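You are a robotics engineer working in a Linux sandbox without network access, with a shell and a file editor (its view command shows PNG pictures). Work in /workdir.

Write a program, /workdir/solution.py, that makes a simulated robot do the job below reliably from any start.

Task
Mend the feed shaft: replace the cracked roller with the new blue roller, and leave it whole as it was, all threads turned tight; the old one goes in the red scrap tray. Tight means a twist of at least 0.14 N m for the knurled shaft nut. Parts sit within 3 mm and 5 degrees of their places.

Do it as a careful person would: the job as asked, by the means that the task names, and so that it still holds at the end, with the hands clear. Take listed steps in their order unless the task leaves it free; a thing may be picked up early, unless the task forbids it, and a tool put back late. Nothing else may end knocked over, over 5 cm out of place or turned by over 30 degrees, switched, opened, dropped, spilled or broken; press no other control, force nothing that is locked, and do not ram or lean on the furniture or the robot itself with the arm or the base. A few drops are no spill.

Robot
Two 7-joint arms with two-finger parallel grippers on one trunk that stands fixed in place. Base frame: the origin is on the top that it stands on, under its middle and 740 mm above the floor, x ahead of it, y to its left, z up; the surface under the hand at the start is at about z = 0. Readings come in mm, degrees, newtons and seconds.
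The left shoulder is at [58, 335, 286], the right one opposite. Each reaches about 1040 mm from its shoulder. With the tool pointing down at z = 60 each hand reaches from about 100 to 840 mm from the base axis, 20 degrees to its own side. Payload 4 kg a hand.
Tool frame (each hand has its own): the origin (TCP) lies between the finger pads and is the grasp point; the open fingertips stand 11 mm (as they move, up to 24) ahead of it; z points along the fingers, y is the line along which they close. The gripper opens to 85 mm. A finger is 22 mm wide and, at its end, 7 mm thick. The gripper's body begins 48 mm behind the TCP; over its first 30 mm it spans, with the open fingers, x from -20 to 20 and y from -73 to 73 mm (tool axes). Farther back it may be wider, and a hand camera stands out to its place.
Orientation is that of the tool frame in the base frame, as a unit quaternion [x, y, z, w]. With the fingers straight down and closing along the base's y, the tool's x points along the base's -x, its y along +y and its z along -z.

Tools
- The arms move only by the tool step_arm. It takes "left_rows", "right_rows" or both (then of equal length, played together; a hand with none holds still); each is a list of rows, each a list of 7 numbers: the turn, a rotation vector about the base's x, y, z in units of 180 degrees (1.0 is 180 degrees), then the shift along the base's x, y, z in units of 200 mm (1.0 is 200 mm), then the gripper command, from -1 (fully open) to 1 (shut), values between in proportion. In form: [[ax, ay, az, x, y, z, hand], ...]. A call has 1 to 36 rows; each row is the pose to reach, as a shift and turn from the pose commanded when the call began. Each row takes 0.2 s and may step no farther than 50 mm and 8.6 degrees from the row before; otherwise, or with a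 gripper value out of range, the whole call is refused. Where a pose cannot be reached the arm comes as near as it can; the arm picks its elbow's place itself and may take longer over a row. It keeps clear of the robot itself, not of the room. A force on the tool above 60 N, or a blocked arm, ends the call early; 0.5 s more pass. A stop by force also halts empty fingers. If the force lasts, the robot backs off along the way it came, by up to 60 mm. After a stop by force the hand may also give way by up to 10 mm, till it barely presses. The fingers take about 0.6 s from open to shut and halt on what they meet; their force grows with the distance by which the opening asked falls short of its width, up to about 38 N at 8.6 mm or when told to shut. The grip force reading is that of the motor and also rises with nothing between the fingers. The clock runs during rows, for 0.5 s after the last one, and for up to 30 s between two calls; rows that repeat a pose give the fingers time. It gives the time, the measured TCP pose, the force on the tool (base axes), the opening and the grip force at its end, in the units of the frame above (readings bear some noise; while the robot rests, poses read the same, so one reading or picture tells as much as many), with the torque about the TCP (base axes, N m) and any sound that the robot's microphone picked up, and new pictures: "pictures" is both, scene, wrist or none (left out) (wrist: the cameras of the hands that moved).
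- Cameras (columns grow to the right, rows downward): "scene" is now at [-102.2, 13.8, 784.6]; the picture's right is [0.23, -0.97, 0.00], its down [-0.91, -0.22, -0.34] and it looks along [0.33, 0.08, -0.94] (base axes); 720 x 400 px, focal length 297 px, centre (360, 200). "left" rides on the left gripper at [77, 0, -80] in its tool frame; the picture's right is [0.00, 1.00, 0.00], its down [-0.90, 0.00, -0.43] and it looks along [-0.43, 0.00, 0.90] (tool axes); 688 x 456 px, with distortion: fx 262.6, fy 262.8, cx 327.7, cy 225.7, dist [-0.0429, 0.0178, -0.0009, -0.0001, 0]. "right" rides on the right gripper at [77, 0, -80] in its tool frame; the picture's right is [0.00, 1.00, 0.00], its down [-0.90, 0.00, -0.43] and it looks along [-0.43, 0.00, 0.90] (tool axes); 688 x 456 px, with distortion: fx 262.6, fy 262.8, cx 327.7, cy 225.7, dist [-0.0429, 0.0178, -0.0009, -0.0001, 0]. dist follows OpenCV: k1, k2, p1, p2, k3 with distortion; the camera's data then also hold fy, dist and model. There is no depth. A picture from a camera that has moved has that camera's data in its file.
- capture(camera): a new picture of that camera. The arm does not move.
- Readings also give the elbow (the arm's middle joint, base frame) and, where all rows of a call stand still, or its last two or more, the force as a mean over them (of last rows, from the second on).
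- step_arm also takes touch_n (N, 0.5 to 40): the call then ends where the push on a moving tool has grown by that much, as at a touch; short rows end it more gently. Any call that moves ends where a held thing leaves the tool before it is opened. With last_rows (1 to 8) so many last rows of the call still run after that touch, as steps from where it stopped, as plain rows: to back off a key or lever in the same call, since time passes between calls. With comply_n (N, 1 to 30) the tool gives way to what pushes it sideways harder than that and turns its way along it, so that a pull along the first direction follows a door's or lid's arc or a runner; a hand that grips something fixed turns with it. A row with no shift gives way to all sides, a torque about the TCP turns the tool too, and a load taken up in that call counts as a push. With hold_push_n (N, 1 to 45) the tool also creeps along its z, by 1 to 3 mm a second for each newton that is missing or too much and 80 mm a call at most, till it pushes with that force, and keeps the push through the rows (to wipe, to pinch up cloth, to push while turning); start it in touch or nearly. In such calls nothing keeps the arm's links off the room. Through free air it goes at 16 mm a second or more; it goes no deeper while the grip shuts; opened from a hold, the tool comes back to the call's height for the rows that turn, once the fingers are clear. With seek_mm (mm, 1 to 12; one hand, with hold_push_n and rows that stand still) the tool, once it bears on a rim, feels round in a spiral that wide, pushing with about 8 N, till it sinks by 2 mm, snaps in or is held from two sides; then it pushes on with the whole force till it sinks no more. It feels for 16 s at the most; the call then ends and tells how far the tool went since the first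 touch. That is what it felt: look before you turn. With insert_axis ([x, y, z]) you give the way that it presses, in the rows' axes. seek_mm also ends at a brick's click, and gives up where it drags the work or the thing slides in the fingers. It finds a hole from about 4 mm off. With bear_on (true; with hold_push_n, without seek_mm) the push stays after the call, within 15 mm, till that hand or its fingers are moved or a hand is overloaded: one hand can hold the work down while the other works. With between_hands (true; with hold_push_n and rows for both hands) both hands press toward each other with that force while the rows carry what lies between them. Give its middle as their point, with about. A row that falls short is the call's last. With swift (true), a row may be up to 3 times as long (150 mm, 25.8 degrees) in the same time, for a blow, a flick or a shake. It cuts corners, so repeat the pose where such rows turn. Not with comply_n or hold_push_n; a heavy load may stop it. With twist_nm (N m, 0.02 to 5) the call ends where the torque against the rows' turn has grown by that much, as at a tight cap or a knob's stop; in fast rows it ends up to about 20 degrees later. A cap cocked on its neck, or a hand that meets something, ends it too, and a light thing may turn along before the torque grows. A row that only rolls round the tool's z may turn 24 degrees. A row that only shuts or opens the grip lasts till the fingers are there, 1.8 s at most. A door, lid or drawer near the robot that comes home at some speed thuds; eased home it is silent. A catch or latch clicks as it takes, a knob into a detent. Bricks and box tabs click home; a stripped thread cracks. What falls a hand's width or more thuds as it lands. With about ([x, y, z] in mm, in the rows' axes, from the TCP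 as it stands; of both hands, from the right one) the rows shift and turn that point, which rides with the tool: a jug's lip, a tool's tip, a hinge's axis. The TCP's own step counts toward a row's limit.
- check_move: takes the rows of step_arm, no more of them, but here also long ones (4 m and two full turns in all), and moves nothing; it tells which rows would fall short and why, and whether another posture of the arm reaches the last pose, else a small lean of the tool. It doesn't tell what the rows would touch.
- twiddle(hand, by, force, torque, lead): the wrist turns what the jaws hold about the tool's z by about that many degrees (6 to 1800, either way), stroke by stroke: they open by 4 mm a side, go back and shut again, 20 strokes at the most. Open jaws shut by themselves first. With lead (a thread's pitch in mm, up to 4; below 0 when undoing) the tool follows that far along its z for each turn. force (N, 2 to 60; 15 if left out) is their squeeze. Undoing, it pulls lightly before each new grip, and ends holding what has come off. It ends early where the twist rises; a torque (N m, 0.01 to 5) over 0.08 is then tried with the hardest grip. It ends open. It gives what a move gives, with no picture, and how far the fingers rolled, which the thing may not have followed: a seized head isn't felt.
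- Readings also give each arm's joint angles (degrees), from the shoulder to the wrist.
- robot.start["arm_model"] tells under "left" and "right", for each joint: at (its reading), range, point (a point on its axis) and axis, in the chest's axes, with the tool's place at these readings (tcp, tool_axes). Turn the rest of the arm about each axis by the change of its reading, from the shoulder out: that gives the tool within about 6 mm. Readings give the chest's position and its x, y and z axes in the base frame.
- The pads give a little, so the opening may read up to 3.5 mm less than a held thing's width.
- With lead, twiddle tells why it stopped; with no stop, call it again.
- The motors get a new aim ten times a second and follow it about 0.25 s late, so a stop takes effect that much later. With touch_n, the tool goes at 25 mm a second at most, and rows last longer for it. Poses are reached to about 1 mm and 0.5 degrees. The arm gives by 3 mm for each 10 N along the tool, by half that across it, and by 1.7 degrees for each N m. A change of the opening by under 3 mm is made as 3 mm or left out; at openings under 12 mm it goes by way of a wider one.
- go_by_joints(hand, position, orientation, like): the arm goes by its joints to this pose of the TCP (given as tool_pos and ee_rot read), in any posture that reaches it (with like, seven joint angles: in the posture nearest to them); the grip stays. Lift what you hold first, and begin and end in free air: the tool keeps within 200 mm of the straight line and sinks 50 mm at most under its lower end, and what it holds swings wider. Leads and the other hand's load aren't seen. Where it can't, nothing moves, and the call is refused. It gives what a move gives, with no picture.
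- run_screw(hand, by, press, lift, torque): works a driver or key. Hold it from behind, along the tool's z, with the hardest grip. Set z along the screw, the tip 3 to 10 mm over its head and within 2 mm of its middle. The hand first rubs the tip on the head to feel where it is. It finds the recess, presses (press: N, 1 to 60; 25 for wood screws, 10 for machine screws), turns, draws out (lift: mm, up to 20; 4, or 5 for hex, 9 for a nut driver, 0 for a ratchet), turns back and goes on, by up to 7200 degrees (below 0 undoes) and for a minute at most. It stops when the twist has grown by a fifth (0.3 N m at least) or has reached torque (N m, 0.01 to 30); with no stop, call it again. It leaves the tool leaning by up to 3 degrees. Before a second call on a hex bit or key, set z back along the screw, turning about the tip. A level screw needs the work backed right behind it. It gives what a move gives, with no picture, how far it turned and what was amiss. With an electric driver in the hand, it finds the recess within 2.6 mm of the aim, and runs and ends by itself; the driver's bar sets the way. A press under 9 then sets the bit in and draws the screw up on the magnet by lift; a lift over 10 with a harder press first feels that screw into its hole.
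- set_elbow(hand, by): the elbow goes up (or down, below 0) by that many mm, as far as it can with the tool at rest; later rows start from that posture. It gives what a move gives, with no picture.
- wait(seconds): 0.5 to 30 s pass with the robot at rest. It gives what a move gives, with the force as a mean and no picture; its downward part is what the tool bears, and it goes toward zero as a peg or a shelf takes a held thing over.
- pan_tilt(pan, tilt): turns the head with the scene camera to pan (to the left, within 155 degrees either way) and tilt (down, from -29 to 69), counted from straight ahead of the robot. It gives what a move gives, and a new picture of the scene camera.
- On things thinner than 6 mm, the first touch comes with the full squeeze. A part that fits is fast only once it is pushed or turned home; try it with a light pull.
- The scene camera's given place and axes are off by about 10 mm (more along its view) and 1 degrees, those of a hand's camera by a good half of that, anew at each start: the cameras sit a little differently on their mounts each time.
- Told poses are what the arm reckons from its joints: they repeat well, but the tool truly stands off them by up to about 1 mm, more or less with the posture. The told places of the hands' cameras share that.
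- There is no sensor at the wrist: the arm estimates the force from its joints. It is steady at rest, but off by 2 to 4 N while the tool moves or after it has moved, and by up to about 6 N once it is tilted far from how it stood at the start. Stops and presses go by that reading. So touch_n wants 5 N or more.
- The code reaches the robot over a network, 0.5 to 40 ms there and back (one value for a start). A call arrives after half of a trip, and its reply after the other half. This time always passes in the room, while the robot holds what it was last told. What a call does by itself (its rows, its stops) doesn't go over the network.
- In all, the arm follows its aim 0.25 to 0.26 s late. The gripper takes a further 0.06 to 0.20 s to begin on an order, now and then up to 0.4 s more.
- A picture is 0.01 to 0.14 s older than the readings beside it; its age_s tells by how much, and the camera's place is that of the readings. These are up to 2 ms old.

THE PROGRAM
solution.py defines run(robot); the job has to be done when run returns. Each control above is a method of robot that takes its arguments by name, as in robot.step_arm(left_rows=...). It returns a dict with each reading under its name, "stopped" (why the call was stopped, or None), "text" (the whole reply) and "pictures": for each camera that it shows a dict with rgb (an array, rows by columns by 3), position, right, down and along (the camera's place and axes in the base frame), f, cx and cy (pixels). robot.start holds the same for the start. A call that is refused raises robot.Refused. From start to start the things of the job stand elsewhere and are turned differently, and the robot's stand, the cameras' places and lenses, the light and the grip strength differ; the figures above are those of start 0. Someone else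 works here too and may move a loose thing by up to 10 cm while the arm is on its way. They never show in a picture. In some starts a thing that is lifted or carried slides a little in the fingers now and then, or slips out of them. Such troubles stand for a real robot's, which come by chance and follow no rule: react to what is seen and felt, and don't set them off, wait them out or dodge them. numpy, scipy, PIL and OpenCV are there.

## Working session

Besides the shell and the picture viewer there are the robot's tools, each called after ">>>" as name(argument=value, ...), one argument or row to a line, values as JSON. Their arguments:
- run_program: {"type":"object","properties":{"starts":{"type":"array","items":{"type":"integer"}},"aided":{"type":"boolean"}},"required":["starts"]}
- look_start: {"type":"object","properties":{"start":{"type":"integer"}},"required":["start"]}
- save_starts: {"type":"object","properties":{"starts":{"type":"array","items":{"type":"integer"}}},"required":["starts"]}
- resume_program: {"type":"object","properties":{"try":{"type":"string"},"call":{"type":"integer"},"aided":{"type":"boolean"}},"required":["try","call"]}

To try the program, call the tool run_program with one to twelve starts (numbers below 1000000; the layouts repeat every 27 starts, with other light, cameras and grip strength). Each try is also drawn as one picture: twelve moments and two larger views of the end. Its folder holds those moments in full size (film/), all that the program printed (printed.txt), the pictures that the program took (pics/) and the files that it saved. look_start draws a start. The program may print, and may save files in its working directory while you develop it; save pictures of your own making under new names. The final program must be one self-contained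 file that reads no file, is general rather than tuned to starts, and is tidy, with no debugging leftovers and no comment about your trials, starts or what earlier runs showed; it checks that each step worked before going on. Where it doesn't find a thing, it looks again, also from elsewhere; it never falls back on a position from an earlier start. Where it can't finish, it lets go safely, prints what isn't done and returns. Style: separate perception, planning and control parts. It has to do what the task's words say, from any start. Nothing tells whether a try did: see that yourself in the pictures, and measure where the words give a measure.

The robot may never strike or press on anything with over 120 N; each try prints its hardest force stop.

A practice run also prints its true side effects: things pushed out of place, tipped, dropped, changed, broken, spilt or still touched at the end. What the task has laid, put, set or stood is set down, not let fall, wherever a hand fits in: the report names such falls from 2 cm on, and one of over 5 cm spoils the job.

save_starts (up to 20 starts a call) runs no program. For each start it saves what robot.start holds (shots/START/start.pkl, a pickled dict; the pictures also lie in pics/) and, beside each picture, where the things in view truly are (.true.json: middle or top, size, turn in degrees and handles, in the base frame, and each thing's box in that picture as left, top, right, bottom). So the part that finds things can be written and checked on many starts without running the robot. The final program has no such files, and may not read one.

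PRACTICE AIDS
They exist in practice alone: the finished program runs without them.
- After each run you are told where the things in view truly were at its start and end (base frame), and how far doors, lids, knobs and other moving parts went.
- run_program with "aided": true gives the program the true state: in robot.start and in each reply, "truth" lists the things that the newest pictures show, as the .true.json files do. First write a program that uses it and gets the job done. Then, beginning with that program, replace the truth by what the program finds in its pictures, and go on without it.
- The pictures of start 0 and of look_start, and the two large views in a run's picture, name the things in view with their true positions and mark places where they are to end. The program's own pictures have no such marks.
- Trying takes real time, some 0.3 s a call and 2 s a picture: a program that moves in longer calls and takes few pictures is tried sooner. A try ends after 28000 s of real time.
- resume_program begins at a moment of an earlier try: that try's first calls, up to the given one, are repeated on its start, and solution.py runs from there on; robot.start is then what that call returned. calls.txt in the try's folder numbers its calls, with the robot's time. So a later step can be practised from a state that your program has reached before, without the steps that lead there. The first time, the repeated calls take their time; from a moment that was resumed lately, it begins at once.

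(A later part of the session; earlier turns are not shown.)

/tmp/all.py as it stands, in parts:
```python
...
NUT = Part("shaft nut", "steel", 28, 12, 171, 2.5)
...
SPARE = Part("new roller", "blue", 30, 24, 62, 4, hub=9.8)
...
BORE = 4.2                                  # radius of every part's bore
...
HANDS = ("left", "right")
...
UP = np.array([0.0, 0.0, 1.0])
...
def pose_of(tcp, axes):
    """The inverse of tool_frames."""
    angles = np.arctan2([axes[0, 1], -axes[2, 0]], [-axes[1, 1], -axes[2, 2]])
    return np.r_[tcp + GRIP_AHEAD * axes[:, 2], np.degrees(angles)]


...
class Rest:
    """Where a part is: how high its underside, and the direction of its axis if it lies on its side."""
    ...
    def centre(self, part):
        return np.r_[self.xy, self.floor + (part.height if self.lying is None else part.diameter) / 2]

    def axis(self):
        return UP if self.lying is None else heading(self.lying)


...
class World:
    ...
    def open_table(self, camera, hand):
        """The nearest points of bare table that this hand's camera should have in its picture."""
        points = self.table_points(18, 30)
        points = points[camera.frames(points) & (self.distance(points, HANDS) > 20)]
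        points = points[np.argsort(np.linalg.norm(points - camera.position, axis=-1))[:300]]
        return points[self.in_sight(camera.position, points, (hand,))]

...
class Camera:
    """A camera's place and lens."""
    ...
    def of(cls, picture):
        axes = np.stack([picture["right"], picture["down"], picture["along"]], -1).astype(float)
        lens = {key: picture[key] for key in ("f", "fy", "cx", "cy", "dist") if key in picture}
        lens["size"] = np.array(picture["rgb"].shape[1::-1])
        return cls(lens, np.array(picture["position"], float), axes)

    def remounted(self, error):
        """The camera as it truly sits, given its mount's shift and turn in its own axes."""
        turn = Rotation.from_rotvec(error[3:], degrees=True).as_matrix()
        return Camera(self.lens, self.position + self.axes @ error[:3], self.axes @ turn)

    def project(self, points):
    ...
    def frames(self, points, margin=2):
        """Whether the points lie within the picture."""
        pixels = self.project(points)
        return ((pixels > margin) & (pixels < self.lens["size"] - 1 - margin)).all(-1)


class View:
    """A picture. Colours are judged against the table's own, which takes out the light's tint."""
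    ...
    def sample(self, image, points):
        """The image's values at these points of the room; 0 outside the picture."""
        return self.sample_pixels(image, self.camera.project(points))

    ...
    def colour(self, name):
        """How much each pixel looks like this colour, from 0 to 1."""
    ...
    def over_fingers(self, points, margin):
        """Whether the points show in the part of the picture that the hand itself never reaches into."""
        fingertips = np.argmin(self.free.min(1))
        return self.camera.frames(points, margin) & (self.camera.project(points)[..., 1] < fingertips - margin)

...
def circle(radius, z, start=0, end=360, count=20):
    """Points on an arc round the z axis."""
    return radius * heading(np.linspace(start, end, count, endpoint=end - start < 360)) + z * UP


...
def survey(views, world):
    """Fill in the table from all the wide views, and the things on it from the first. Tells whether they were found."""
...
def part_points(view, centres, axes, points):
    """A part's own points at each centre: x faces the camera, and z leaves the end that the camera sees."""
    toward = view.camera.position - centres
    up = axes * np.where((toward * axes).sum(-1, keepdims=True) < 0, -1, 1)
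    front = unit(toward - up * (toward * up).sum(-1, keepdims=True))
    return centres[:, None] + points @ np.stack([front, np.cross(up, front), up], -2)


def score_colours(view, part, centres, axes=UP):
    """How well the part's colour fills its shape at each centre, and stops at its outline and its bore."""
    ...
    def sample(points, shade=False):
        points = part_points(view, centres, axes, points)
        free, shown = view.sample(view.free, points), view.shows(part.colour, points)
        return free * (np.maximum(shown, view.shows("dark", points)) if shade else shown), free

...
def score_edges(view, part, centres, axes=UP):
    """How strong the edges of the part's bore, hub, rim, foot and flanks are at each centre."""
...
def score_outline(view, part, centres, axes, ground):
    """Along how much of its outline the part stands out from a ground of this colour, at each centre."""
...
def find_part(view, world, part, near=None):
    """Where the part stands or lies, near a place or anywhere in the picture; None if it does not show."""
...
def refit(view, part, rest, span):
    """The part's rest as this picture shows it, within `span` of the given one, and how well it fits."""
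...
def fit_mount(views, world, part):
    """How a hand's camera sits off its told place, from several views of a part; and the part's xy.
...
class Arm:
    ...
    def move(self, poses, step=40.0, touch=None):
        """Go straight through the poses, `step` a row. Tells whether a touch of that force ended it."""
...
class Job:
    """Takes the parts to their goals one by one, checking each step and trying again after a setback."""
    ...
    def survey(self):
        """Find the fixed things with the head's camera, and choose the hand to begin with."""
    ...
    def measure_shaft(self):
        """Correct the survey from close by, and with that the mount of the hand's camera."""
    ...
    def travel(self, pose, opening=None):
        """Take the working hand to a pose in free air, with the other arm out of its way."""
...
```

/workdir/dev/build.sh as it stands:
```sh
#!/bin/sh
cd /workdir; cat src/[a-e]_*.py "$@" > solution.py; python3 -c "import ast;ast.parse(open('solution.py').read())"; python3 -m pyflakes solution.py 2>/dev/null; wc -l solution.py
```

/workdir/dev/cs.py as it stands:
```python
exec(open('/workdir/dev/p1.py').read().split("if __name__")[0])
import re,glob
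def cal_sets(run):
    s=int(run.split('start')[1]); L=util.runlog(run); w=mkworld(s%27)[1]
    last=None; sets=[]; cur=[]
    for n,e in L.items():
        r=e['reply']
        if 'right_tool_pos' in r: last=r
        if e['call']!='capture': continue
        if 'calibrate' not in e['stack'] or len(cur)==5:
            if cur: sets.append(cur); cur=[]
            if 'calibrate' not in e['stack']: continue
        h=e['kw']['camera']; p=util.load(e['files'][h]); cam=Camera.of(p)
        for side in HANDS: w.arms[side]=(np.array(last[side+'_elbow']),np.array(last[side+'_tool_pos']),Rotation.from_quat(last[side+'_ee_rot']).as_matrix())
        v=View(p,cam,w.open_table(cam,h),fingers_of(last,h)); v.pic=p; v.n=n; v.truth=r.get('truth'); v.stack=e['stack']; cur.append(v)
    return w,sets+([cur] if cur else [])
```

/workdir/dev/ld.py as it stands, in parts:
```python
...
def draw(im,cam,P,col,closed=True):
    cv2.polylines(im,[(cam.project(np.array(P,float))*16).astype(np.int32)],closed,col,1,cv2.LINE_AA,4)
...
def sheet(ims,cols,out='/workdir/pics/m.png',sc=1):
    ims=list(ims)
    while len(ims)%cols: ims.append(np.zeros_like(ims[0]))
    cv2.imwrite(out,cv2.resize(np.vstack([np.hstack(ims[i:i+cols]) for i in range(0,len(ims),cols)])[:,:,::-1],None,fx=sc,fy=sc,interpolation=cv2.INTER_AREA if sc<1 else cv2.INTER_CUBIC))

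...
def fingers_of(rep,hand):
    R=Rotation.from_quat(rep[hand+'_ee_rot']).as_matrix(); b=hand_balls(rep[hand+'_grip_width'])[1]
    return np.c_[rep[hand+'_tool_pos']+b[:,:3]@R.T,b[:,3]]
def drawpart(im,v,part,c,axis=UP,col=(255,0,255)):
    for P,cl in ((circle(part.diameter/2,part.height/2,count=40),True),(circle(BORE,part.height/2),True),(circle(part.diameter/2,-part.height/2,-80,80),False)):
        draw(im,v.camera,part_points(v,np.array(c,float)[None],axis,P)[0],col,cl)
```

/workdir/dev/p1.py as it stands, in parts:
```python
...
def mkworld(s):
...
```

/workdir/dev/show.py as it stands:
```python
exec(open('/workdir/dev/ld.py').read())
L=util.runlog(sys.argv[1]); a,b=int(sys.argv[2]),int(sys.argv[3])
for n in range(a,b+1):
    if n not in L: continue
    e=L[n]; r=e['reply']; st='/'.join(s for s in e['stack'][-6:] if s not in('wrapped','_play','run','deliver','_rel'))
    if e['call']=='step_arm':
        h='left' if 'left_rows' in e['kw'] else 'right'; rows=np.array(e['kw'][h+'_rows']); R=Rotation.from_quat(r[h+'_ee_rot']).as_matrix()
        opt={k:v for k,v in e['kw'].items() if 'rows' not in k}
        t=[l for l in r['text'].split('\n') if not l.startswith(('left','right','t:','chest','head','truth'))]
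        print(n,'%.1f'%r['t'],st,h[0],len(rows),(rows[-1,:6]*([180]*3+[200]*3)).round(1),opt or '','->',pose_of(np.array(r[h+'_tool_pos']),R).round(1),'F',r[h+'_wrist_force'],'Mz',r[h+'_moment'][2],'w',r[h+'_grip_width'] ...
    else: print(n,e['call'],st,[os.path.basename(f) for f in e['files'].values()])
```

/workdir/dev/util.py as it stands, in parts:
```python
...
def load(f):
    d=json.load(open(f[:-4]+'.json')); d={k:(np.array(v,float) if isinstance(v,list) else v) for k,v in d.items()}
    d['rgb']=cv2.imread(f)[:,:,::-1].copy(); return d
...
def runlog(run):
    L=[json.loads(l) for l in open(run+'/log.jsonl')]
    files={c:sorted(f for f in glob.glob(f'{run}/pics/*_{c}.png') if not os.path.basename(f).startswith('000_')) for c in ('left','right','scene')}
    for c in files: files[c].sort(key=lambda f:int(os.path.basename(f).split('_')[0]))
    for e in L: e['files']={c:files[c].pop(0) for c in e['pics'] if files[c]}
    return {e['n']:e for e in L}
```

View /workdir/pics/m.png

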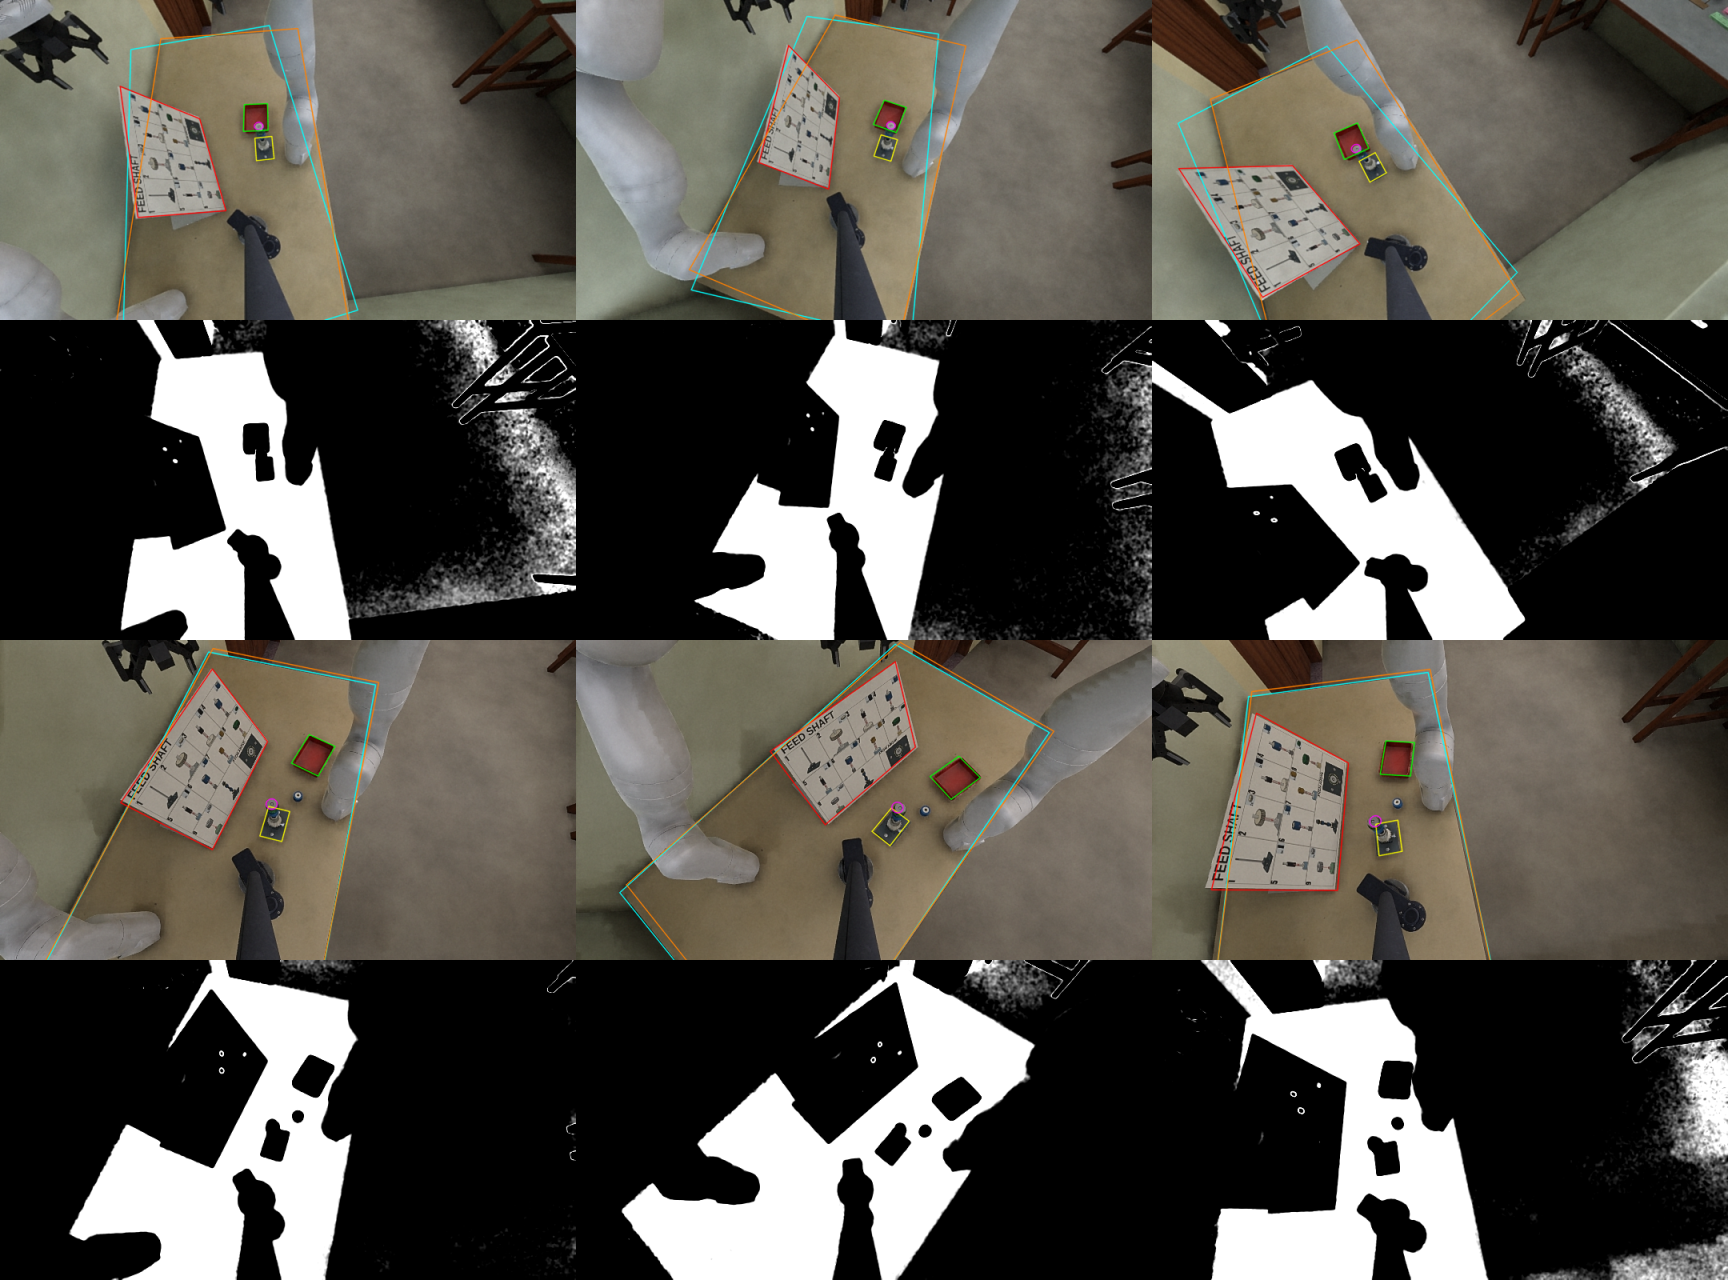

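```bash
cd /workdir && python3 - <<'EOF'
exec(open('/workdir/dev/ld.py').read())
L=util.runlog('runs/014_start138')
for n,e in L.items():
    r=e['reply']
    if n>320 and e['call']=='step_arm' and e['kw'].get('touch_n')==12:
        R=Rotation.from_quat(r['right_ee_rot']).as_matrix()
        print(n,pose_of(np.array(r['right_tool_pos']),R).round(1),r['right_wrist_force'],r['right_moment'],r['stopped'][:170] if n<340 else '', r['heard'], r['left_tool_pos'] if n<330 else '')
EOF
python3 dev/show.py runs/014_start157 315 334 | cut -c1-200;  python3 dev/show.py runs/014_start160 385 395 | cut -c1-200; python3 - <<'EOF'
import json
for l in open('/workdir/runs/014_start157/log.jsonl'):
    e=json.loads(l)
    if e['n'] in (328,329): print(e['reply']['text'][:1500])
EOF
```

```text
315 capture fetch/take_from_table/aim/look_again/look []
316 481.7 ascend/move r 12 [  0.    0.    0.    0.    0.  218.5]  -> [ 69.2 172.  229.3  30.    0.2] F [0.4, -0.2, -0.9] Mz 0.04 w 41.5 
317 check_move fetch/begin/travel/can_follow []
318 check_move fetch/begin/travel/can_follow []
319 484.8 begin/travel/move r 10 [  0.    0.  -60.   29.3  30.6  10. ]  -> [ 98.8 202.7 238.5 -30.    0.1] F [-0.1, 0.1, -1.8] Mz 0.04 w 41.5 
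320 485.9 begin/travel/move r 3 [  0.    0.    0.   29.3  30.6 -10. ]  -> [128.5 233.2 228.9 -29.9   0.1] F [-0.8, -0.1, -2.2] Mz 0.23 w 41.5 
321 check_move fetch/begin/can_follow []
322 487.6 fetch/take_from_table/move r 6 [   0.     0.     0.     0.     0.  -170.5]  -> [128.2 233.3  58.5 -29.9   0.1] F [-0.1, 0.5, -2.0] Mz -0.05 w 41.5 
323 capture fetch/take_from_table/aim/look []
324 490.4 fetch/take_from_table/move r 11 [  0.    0.    0.    0.4   0.3 -48. ] {'touch_n': 12} -> [128.4 233.4  10.8 -29.9   0.1] F [0.4, -1.2, -2.3] Mz 0.07 w 41.5 
325 capture fetch/take_from_table/aim/look []
326 491.6 take_from_table/grasp/jaws r 1 [0. 0. 0. 0. 0. 0.]  -> [128.4 233.4  10.9 -29.9   0.1] F [0.3, -1.4, -2.1] Mz 0.07 w 27.1 
327 capture fetch/take_from_table/grasp/look []
328 493.6 ascend/move r 12 [  0.    0.    0.   -0.1   0.3 218.5]  -> [128.7 233.6 134.7 -29.9   0.1] F [-0.8, -0.9, -2.2] Mz -0.05 w 27.1 
329 494.3 ascend/move r 5 [ 0.1 -0.1 -0.1 -0.2  0.5 94.3]  -> [128.7 233.7 134.8 -29.9   0.1] F [-0.7, -0.7, -2.3] Mz -0.05 w 27.1 
330 495.0 ascend/move r 5 [ 0.1 -0.1 -0.1 -0.2  0.4 94.2]  -> [128.7 233.6 134.7 -29.9   0.1] F [-0.8, -0.7, -2.2] Mz -0.05 w 27.1 
331 495.8 ascend/move r 1 [ 0.1 -0.1  0.  -0.  -0.   0. ]  -> [128.7 233.6 134.7 -29.9   0.1] F [-0.9, -0.6, -2.2] Mz -0.05 w 27.1 
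332 check_move put/begin/travel/can_follow []
333 497.8 put/begin/travel/move r 7 [  -0.    -0.1   29.9   32.  -133.6   94.3]  -> [160.2  99.5 228.8  -0.1  -0.1] F [-0.6, -1.6, -1.6] Mz 0.16 w 37.2 heard: thud
334 498.9 begin/travel/move r 1 [0. 0. 0. 0. 0. 0.]  -> [160.1  99.6 228.7  -0.1  -0.1] F [-0.7, -1.6, -1.7] Mz 0.15 w 0.0 
385 551.6 ascend/shift/move r 5 [ 0.   0.   0.   0.   0.  61.8]  -> [172.5 168.1 228.9 129.9  -0.1] F [-2.2, -0.5, -1.6] Mz -0.03 w 47.9 
386 check_move fetch/begin/travel/can_follow []
387 553.1 begin/travel/move r 4 [   0.     0.    20.    -3.6 -109.9    0. ]  -> [168.8  58.1 228.3 150.1  -0.4] F [-2.4, -0.5, -0.2] Mz -0.05 w 42.0 
388 check_move fetch/begin/can_follow []
389 554.9 fetch/take_from_table/move r 6 [   0.     0.     0.     0.     0.  -170.5]  -> [169.1  58.   58.4 150.    0.1] F [-0.9, -1.6, 0.8] Mz -0.23 w 42.0 
390 capture fetch/take_from_table/aim/look []
391 557.7 fetch/take_from_table/move r 11 [  0.    0.    0.    0.4   0.1 -48. ] {'touch_n': 12} -> [169.3  58.7  10.1 150.    0.1] F [-2.4, 0.2, 1.4] Mz -0.11 w 42.0 
392 capture fetch/take_from_table/aim/look []
393 wait fetch/take_from_table/aim/look_again []
394 capture fetch/take_from_table/aim/look_again/look []
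395 563.0 ascend/move r 12 [  0.    0.    0.    0.    0.  218.5]  -> [169.1  57.9 229.  150.    0.1] F [-1.1, -1.7, 1.6] Mz -0.01 w 42.0 
t: 493.6
left_tool_pos: [385.4, 654.6, 345.3]
left_ee_rot: [0.843, -0.538, 0.001, 0.0]
left_wrist_force: [0.3, 2.4, 1.4]
left_moment: [-0.51, 0.06, 0.04]
left_grip_width: 85.2
left_finger_force: 0.0
left_joint angles: [94.9, -31.1, 113.8, 75.8, 28.0, 90.4, 87.7]
left_elbow: [92.0, 540.0, 649.1]
right_tool_pos: [128.7, 233.6, 150.7]
right_ee_rot: [0.966, -0.258, -0.001, 0.001]
right_wrist_force: [-0.8, -0.9, -2.2]
right_moment: [0.26, -0.02, -0.05]
right_grip_width: 27.1
right_finger_force: 37.8
right_joint angles: [78.3, 43.1, -8.7, 72.7, 6.4, 64.8, -117.3]
right_elbow: [123.1, -50.1, 594.0]
right hand out of reach, approached as far as the arm can: row 7 (row 7: the arm would meet the other arm; short by 6.0 mm and 0.0 degrees)
right joints allow a turn about the tool's z of: [0.0, -70.0]
chest position: [-0.2, -0.2, 285.9]
chest axes: [[1.0, 0.0, 0.0], [0.0, 1.0, 0.0], [0.0, 0.0, 1.0]]
head pan, tilt: [-5.1, 68.7]
t: 494.3
left_tool_pos: [385.4, 654.6, 345.3]
left_ee_rot: [0.843, -0.538, 0.001, 0.0]
left_wrist_force: [0.2, 2.4, 1.4]
left_moment: [-0.51, 0.04, 0.04]
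left_grip_width: 85.2
left_finger_force: 0.0
left_joint angles: [94.9, -31.1, 113.8, 75.8, 28.0, 90.4, 87.7]
left_elbow: [92.0, 540.0, 649.1]
right_tool_pos: [128.7, 233.7, 150.8]
right_ee_rot: [0.966, -0.258, -0.001, 0.001]
right_wrist_force: [-0.7, -0.7, -2.3]
right_moment: [0.24, -0.01, -0.05]
right_grip_width: 27.1
right_finger_force: 37.5
right_joint angles: [78.3, 43.0, -8.7, 72.7, 6.4, 64.7, -117.3]
right_elbow: [123.1, -51.0, 594.0]
right hand out of reach, approached as far as the arm can: row 1 (row 1: the arm would meet the other arm; short by 26.0 mm and 0.0 degrees)
right joints allow a turn about the tool's z of: [0.0, -70.0]
chest position: [-0.2, -0.2, 285.9]
chest axes: [[1.0, 0.0, 0.0], [0.0, 1.0, 0.0], [0.0, 0.0, 1.0]]
head pan, tilt: [-5.1, 68.7]Traceback (most recent call last):
  File "<stdin>", line 7, in <module>
KeyError: 'heard'
```

View /workdir/runs/014_start138/film.png

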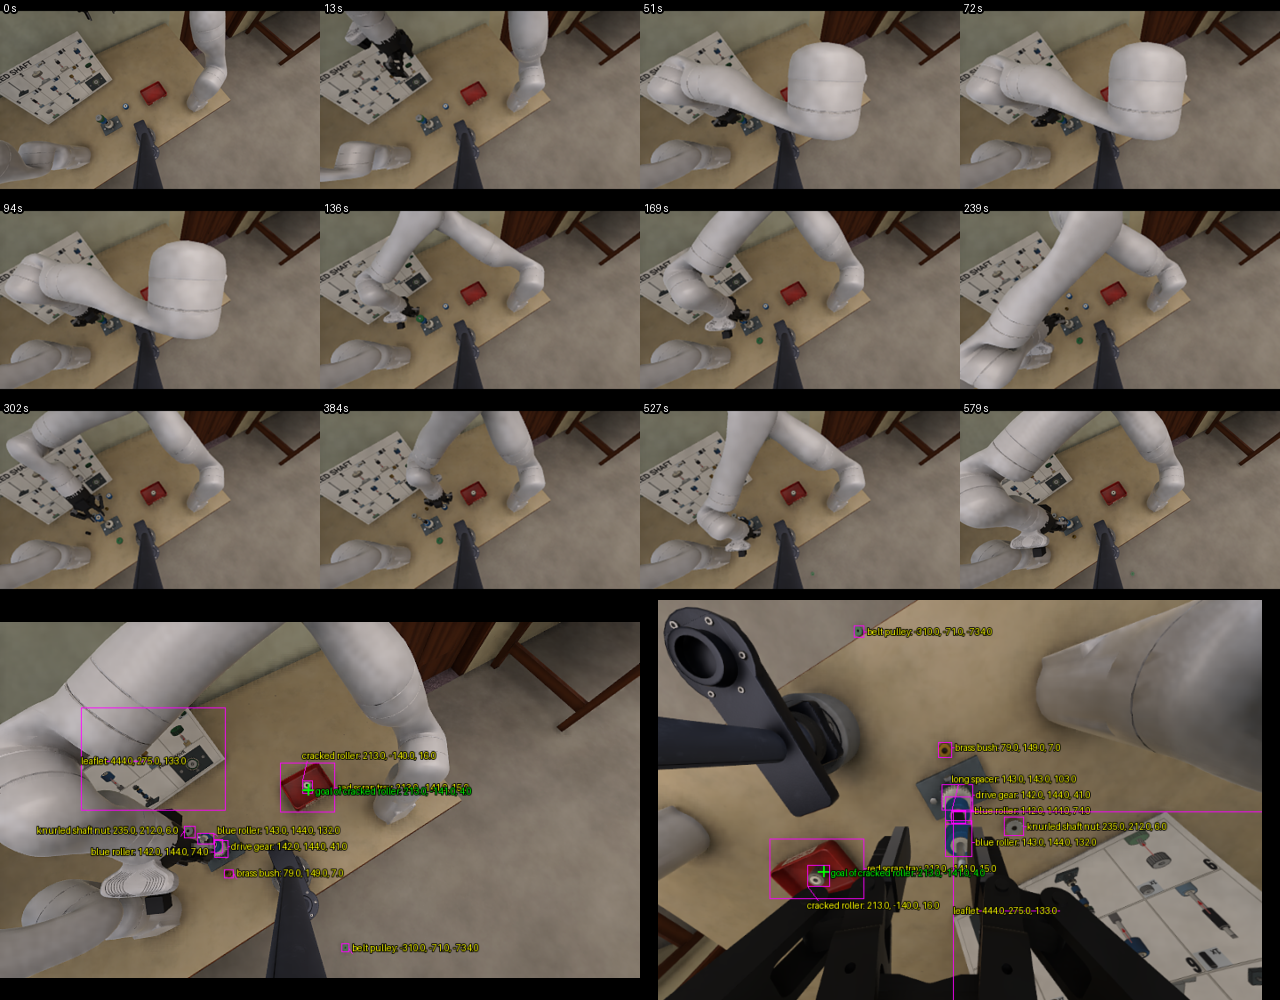

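```bash
cd /workdir && python3 - <<'EOF'
exec(open('/workdir/dev/ld.py').read())
L=util.runlog('runs/014_start138')
for n,e in L.items():
    r=e['reply']
    if n>320 and e['call']=='step_arm' and e['kw'].get('touch_n')==12:
        R=Rotation.from_quat(r['right_ee_rot']).as_matrix()
        print(n,pose_of(np.array(r['right_tool_pos']),R).round(1),r['right_wrist_force'],r['right_moment'],r['stopped'][:170] if n<340 else '', 'shaft top in tool',((np.array([142.4,143.3,183])-r['right_tool_pos'])@R).round())
EOF
grep -n "pulley" runs/014_start138/printed.txt | head
```

```text
324 [ 78.4 149.8  43.9 160.    0.4] [0.3, -1.9, 0.5] [0.34, -0.1, -0.19] stopped in row 6 (right hand): the force on the tool changed by as much as was asked; the commanded pose now lies on the row's line, as far along as the tool got shaft top in tool [ -63.   17. -123.]
335 [ 78.7 150.   44.3 160.1   0.2] [0.7, -3.5, 0.7] [0.46, 0.02, -0.1] stopped in row 6 (right hand): the force on the tool changed by as much as was asked; the commanded pose now lies on the row's line, as far along as the tool got shaft top in tool [ -63.   16. -122.]
344 [ 79.1 150.1  43.6 160.    0.9] [-0.1, -0.1, -0.1] [-0.04, -0.03, -0.12]  shaft top in tool [ -64.   16. -122.]
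355 [ 79.4 149.8  43.9 159.6   0.5] [-0.3, -2.1, 1.4] [0.33, -0.19, -0.21]  shaft top in tool [ -63.   17. -122.]
366 [ 78.9 148.7  43.8 159.6   0.4] [0.9, -0.9, -0.4] [0.24, -0.03, -0.07]  shaft top in tool [ -62.   18. -123.]
375 [ 78.6 149.   43.8 160.    0.6] [0.3, -2.1, -1.3] [0.4, -0.13, -0.2]  shaft top in tool [ -63.   17. -122.]
384 [ 79.8 148.6  44.5 159.7  -0.2] [0.3, -1.3, 1.4] [0.1, -0.04, -0.28]  shaft top in tool [ -60.   17. -123.]
393 [ 79.  149.3  44.5 160.   -0.2] [1.8, -1.8, 1.0] [0.38, 0.13, -0.04]  shaft top in tool [ -61.   16. -123.]
402 [ 78.8 149.8  44.7 160.   -0.1] [1.0, -1.3, -0.9] [0.3, 0.07, -0.17]  shaft top in tool [ -62.   15. -122.]
411 [ 79.8 148.9  44.  160.    0.2] [-0.8, 0.2, 0.9] [-0.07, -0.18, -0.12]  shaft top in tool [ -61.   17. -123.]
420 [ 79.1 148.2  44.3 160.2  -0. ] [0.6, -2.7, 1.4] [0.44, -0.06, -0.15]  shaft top in tool [ -61.   17. -123.]
429 [ 78.8 149.1  44.6 159.8  -0.3] [-0.6, -0.9, 1.3] [0.16, -0.35, -0.26]  shaft top in tool [ -61.   16. -123.]
438 [ 79.2 149.4  44.1 160.1   0.2] [-0.9, -1.6, 0.7] [0.4, -0.24, -0.09]  shaft top in tool [ -62.   16. -123.]
447 [ 79.  149.3  44.6 159.9  -0.2] [1.1, -2.0, -0.2] [0.45, -0.02, -0.32]  shaft top in tool [ -61.   16. -123.]
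9:[83 145s] begin right belt pulley [142.4 143.3 167.9 160.    0. ] stroke 0.0 q [ 53.  33. -45.  83.  24.  74.  60.]
11:[91 153s] begin right belt pulley [ 47.2 130.    9.9 160.    0. ] stroke 0.0 q [ 63.  31. -46.  87.  23.  72.  48.]
13:[99 162s] deliver DONE belt pulley Rest(xy=array([ 48. , 130.1]), floor=0.0, lying=None, on_shaft=False)
80:[314 436s] relocate belt pulley None
126:Left to do: brass bush to the shaft, belt pulley to the shaft, shaft nut to the shaft.
```

```bash
cd /workdir && cat > dev/x4.py <<'EOF'

def _short(self):
    self.survey(); self.measure_shaft(); arm=self.arm; s=self.world.shaft[:2]
    for az in (-90,-60,-30,0,30):
        out=[]
        for r in (100,90,82,74,66):
            top=np.r_[s[0],s[1]-r,110 if az<20 else 150,az,0]
            if r==100: self.travel(np.r_[top[:2],229,az,0],10)
            arm.move(top)
            hit=arm.move(np.r_[top[:2],14,az,0],step=5,touch=7)
            out.append((r,((np.r_[s,183]-arm.read_tcp)@arm.read_axes).round().tolist() if hit else None))
            arm.move(top)
        arm.move(np.r_[s[0],s[1]-100,229,az,0])
        print('PROBE',az,out)
        if az in (-90,0): self.robot.capture(camera='scene')
Job.run=_short
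Job.give_up=lambda s,r:print('GAVE UP',r)
_w=lambda s:f'shaft {s.world.shaft} spare {getattr(s.world.rests.get(SPARE),"xy",None)} {s.arm.hand}'
EOF
dev/build.sh dev/tail.py dev/x4.py
```

```text
1886 solution.py
```

>>> run_program(
  starts=[150],
  aided=true,
)

```text
start 150: the program ran to its end; ended at 222 s after 116 calls; force stops 0; side effects: none; picture: runs/016_start150/film.png
truly, at the start (base frame, mm): drive gear middle [194.0, 208.0, 41.0], turned -97.0 degrees; blue roller middle [91.0, -21.0, 12.0], turned -95.0 degrees; long spacer middle [194.0, 208.0, 103.0], turned -97.0 degrees; blue roller middle [194.0, 208.0, 132.0], turned -97.0 degrees; belt pulley middle [194.0, 208.0, 164.0], turned -97.0 degrees; knurled shaft nut middle [194.0, 208.0, 177.0], turned -97.0 degrees; cracked roller middle [194.0, 208.0, 74.0], turned -97.0 degrees; feed scrap top [200.0, -85.0, 4.0], turned -97.0 degrees; leaflet middle [491.0, 200.0, 133.0], turned -97.0 degrees; red scrap tray middle [200.0, -85.0, 15.0], turned -97.0 degrees
truly, at the end (base frame, mm): drive gear middle [194.0, 208.0, 41.0], turned -97.0 degrees; blue roller middle [91.0, -21.0, 12.0], turned -95.0 degrees; long spacer middle [194.0, 208.0, 103.0], turned -97.0 degrees; blue roller middle [194.0, 208.0, 132.0], turned -97.0 degrees; belt pulley middle [194.0, 208.0, 164.0], turned -97.0 degrees; knurled shaft nut middle [194.0, 208.0, 177.0], turned -97.0 degrees; cracked roller middle [194.0, 208.0, 74.0], turned -97.0 degrees; feed scrap top [200.0, -85.0, 4.0], turned -97.0 degrees; red scrap tray middle [200.0, -85.0, 15.0], turned -97.0 degrees; leaflet middle [491.0, 200.0, 133.0], turned -97.0 degrees
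[3 4s] survey shaft [199.9 207.3  84.7] spare None right
[24 30s] calibrate [3.84, -4.23, 3.05, -0.2, 0.17, 0.07] [193.6 207.7] views 5
[24 30s] measure_shaft shaft [193.6 207.7  83.3] spare [100.  -12.5] right
PROBE -90 [(100, None), (90, None), (82, None), (74, None), (66, [-66.0, -0.0, -83.0])]
PROBE -60 [(100, None), (90, None), (82, None), (74, None), (66, [-57.0, -32.0, -151.0])]
PROBE -30 [(100, None), (90, None), (82, None), (74, None), (66, None)]
PROBE 0 [(100, None), (90, None), (82, None), (74, [-0.0, -74.0, -59.0]), (66, [-0.0, -73.0, -56.0])]
PROBE 30 [(100, None), (90, None), (82, None), (74, None), (66, [33.0, -56.0, -151.0])]
Done: the new roller is on the shaft, the nut is tight, and the cracked roller is in the tray.
end 116 221.9 real 294
```

```bash
cd /workdir && cat > dev/s2.py <<'EOF'
exec(open('/workdir/dev/cs.py').read())
ims=[]
for run in sys.argv[1:]:
    w,sets=cal_sets(run); vs=sets[0]; true=w.rests.pop(SPARE)
    r=fit_mount(vs,w,NUT)
    for v in vs:
        c=true.centre(SPARE)
        if not v.camera.frames(c): continue
        rest=find_part(v,w,SPARE); print(run[-3:],v.n,'d',round(np.linalg.norm(v.camera.position-c)),rest and (rest.xy-true.xy,rest.lying))
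        for q in (refit(v,SPARE,true,4)[0],rest):
            if q: cc=q.centre(SPARE)[None]; print('    ',q.lying,[round(float(x[0]),2) for x in (score_colours(v,SPARE,cc,q.axis()),score_outline(v,SPARE,cc,q.axis(),'table'),score_edges(v,SPARE,cc,q.axis()))])
        u,vv=v.camera.project(c).astype(int); S=5
        im=cv2.resize(np.pad(v.pic['rgb'],((30,30),(30,30),(0,0))),None,fx=S,fy=S,interpolation=cv2.INTER_CUBIC)
        class C: project=lambda P:(v.camera.project(P)+30.5)*S-0.5
        if rest:
            for P,cl in ((circle(15,12,count=40),True),(circle(BORE,12),True),(circle(15,-12,-80,80),False)):
                draw(im,C,part_points(v,rest.centre(SPARE)[None],rest.axis(),P)[0],(255,0,255),cl)
        ims.append(im[vv*S:(vv+60)*S,u*S:(u+60)*S])
sheet(ims,5)
EOF
python3 dev/s2.py runs/016_start150 runs/015_start153
```

```text
150 21 d 465 (array([3.82, 0.16]), np.float64(153.0))
     None [0.62, 0.85, 0.74]
     153.0 [0.66, 0.63, 1.37]
150 24 d 478 (array([-0.18,  0.08]), None)
     None [0.54, 0.94, 2.01]
     None [0.54, 0.94, 2.01]
153 12 d 549 None
     None [0.54, 0.94, 2.02]
153 15 d 481 (array([-1.  ,  0.95]), None)
     None [0.58, 0.95, 2.13]
     None [0.58, 0.95, 2.13]
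153 18 d 422 (array([-0.28,  0.29]), None)
     None [0.79, 1.0, 2.31]
     None [0.79, 1.0, 2.31]
```

View /workdir/pics/m.png

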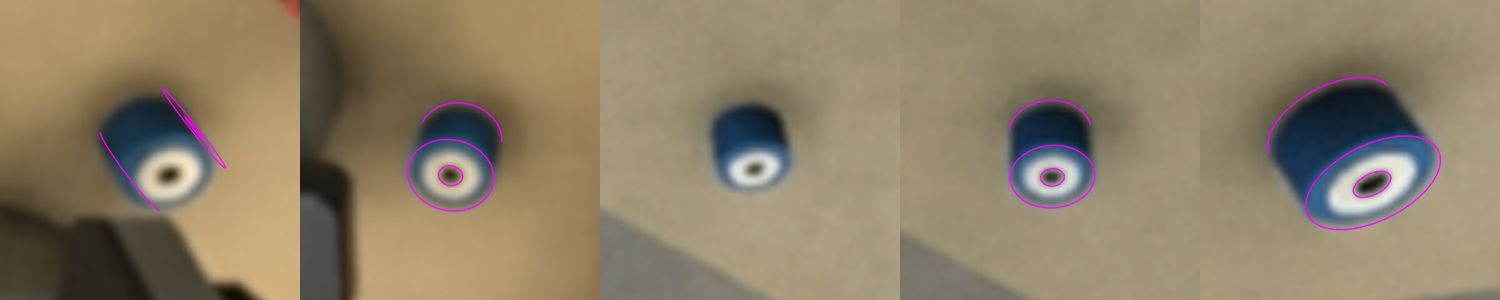

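```bash
cd /workdir && cat > solution.py <<'EOF'
import pickle
def run(robot):
    r = robot.capture(camera="right")
    pickle.dump((dict(robot.start), r), open("cap.pkl", "wb"))
EOF
sed -n 389,394p runs/014_start160/calls.txt | cut -c1-120
```

```text
389 554.9 s step_arm
390 554.9 s capture
391 557.7 s step_arm
392 557.8 s capture
393 559.8 s wait
394 559.8 s capture
```

>>> resume_program(
  try="014_start160",
  call=391,
  aided=true,
)

```text
start 160: the program ran to its end; ended at 558 s after 1 calls; force stops 0; side effects: none; picture: runs/017_start160/film.png
truly, at the start (base frame, mm): drive gear middle [173.0, 168.0, 41.0], turned -91.0 degrees; blue roller middle [101.0, 245.0, 12.0], turned -20.0 degrees; long spacer middle [173.0, 168.0, 103.0], turned -91.0 degrees; blue roller middle [173.0, 168.0, 132.0], turned -91.0 degrees; brass bush middle [173.0, 168.0, 151.0], turned -91.0 degrees; belt pulley middle [173.0, 168.0, 164.0], turned -91.0 degrees; knurled shaft nut middle [173.0, 168.0, 177.0], turned -91.0 degrees; cracked roller middle [173.0, 168.0, 74.0], turned -91.0 degrees; feed scrap top [207.0, -123.0, 4.0], turned -91.0 degrees; leaflet middle [354.0, 254.0, 133.0], turned -84.0 degrees; red scrap tray middle [207.0, -123.0, 15.0], turned -91.0 degrees
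truly, at the end (base frame, mm): drive gear middle [173.0, 168.0, 41.0], turned -91.0 degrees; blue roller middle [173.0, 168.0, 74.0], turned -61.0 degrees; long spacer middle [173.0, 168.0, 103.0], turned -6.0 degrees; blue roller middle [173.0, 168.0, 132.0], turned -87.0 degrees; brass bush middle [173.0, 168.0, 151.0], turned -80.0 degrees; belt pulley middle [173.0, 168.0, 164.0], turned -122.0 degrees; knurled shaft nut middle [169.0, 58.0, 6.0], turned -11.0 degrees; cracked roller middle [208.0, -123.0, 16.0], turned -51.0 degrees; feed scrap top [207.0, -123.0, 4.0], turned -91.0 degrees; red scrap tray middle [207.0, -123.0, 15.0], turned -91.0 degrees; leaflet middle [354.0, 254.0, 133.0], turned -84.0 degrees
```

```bash
cd /workdir && ls runs/017_start160 runs/017_start160/pics | head -20; ls runs/017_start160/pics | wc -l; cat > dev/s3.py <<'EOF'
exec(open('/workdir/dev/p1.py').read().split("if __name__")[0])
st,r=pickle.load(open('/workdir/runs/017_start160/cap.pkl','rb')); w=mkworld(160%27)[1]; w.rests={}
for side in HANDS: w.arms[side]=(np.array(st[side+'_elbow']),np.array(st[side+'_tool_pos']),Rotation.from_quat(st[side+'_ee_rot']).as_matrix())
p=r['pictures']['right']; cam=Camera.of(p).remounted(np.array([3.29, 2.49, 5.47, 0.16, 0.11, -0.28])); v=View(p,cam,w.open_table(cam,'right'),fingers_of(st,'right'))
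rest,f=refit(v,NUT,Rest(np.array([169.5,58])),6); print(rest,f,v.table_colour,[float(np.median(v.sample(t,circle(9,12)+[169,58,0]))) for t in v.tones], score_edges(v,NUT,rest.centre(NUT)[None]))
im=p['rgb'].copy(); drawpart(im,v,NUT,rest.centre(NUT))
sheet([im,(np.stack([v.colour('steel'),v.colour('table'),v.free],-1)*255).astype(np.uint8)],2)
EOF
python3 dev/s3.py
```

```text
runs/017_start160:
calls.txt
cap.pkl
film
film.png
pics
printed.txt
solution.py

runs/017_start160/pics:
441_right.json
441_right.png
2
Rest(xy=array([169.5,  57.5]), floor=0.0, lying=None, on_shaft=False) 0.15752919 [179.05 156.55 110.58] [-0.10888340324163437, 0.11688143014907837, -0.21568088233470917] [1.27]
```

View /workdir/pics/m.png

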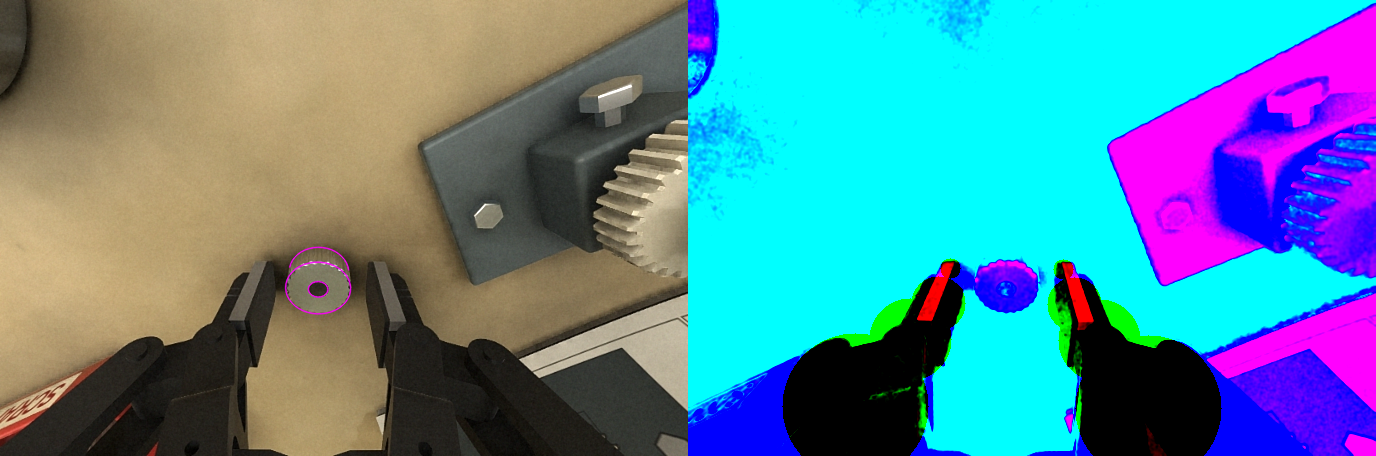

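```bash
cd /workdir && cat > dev/s4.py <<'EOF'
exec(open('/workdir/dev/cs.py').read())
N=[];T=[]
for run in sorted(glob.glob('/workdir/runs/01[56]_*')):
    if '155' in run: continue
    w,sets=cal_sets(run); vs=sets[0]; r=fit_mount(vs,w,NUT)
    for v in vs:
        N.append([float(np.median(v.sample(t,circle(9,183)+np.r_[r[1],0]))) for t in v.tones])
        P=w.open_table(v.camera,'left'); P=P[v.over_fingers(P,5)]
        if len(P): T.append(np.stack([v.sample(t,P) for t in v.tones],-1))
N=np.array(N);T=np.vstack(T)
for nm,A in (('nut',N),('table',T)):
    print(nm,len(A))
    for k,x in (('red',A[:,0]),('blue',A[:,1]),('light',A[:,2]),('b-r',A[:,1]-A[:,0])): print('  ',k,np.percentile(x,[0,1,5,50,95,99,100]))
EOF
python3 dev/s4.py
```

```text
nut 60
   red [-0.17 -0.17 -0.15 -0.11 -0.09 -0.08 -0.07]
   blue [0.15 0.17 0.2  0.24 0.3  0.32 0.32]
   light [-0.19 -0.18 -0.14  0.39  0.65  0.67  0.68]
   b-r [0.27 0.27 0.29 0.35 0.44 0.46 0.47]
table 12969
   red [-0.21 -0.03 -0.02 -0.    0.01  0.02  1.56]
   blue [-0.08 -0.05 -0.03 -0.    0.03  0.04  0.3 ]
   light [-2.15 -0.27 -0.15  0.    0.17  0.22  0.55]
   b-r [-1.61 -0.06 -0.04  0.    0.04  0.06  0.52]
```

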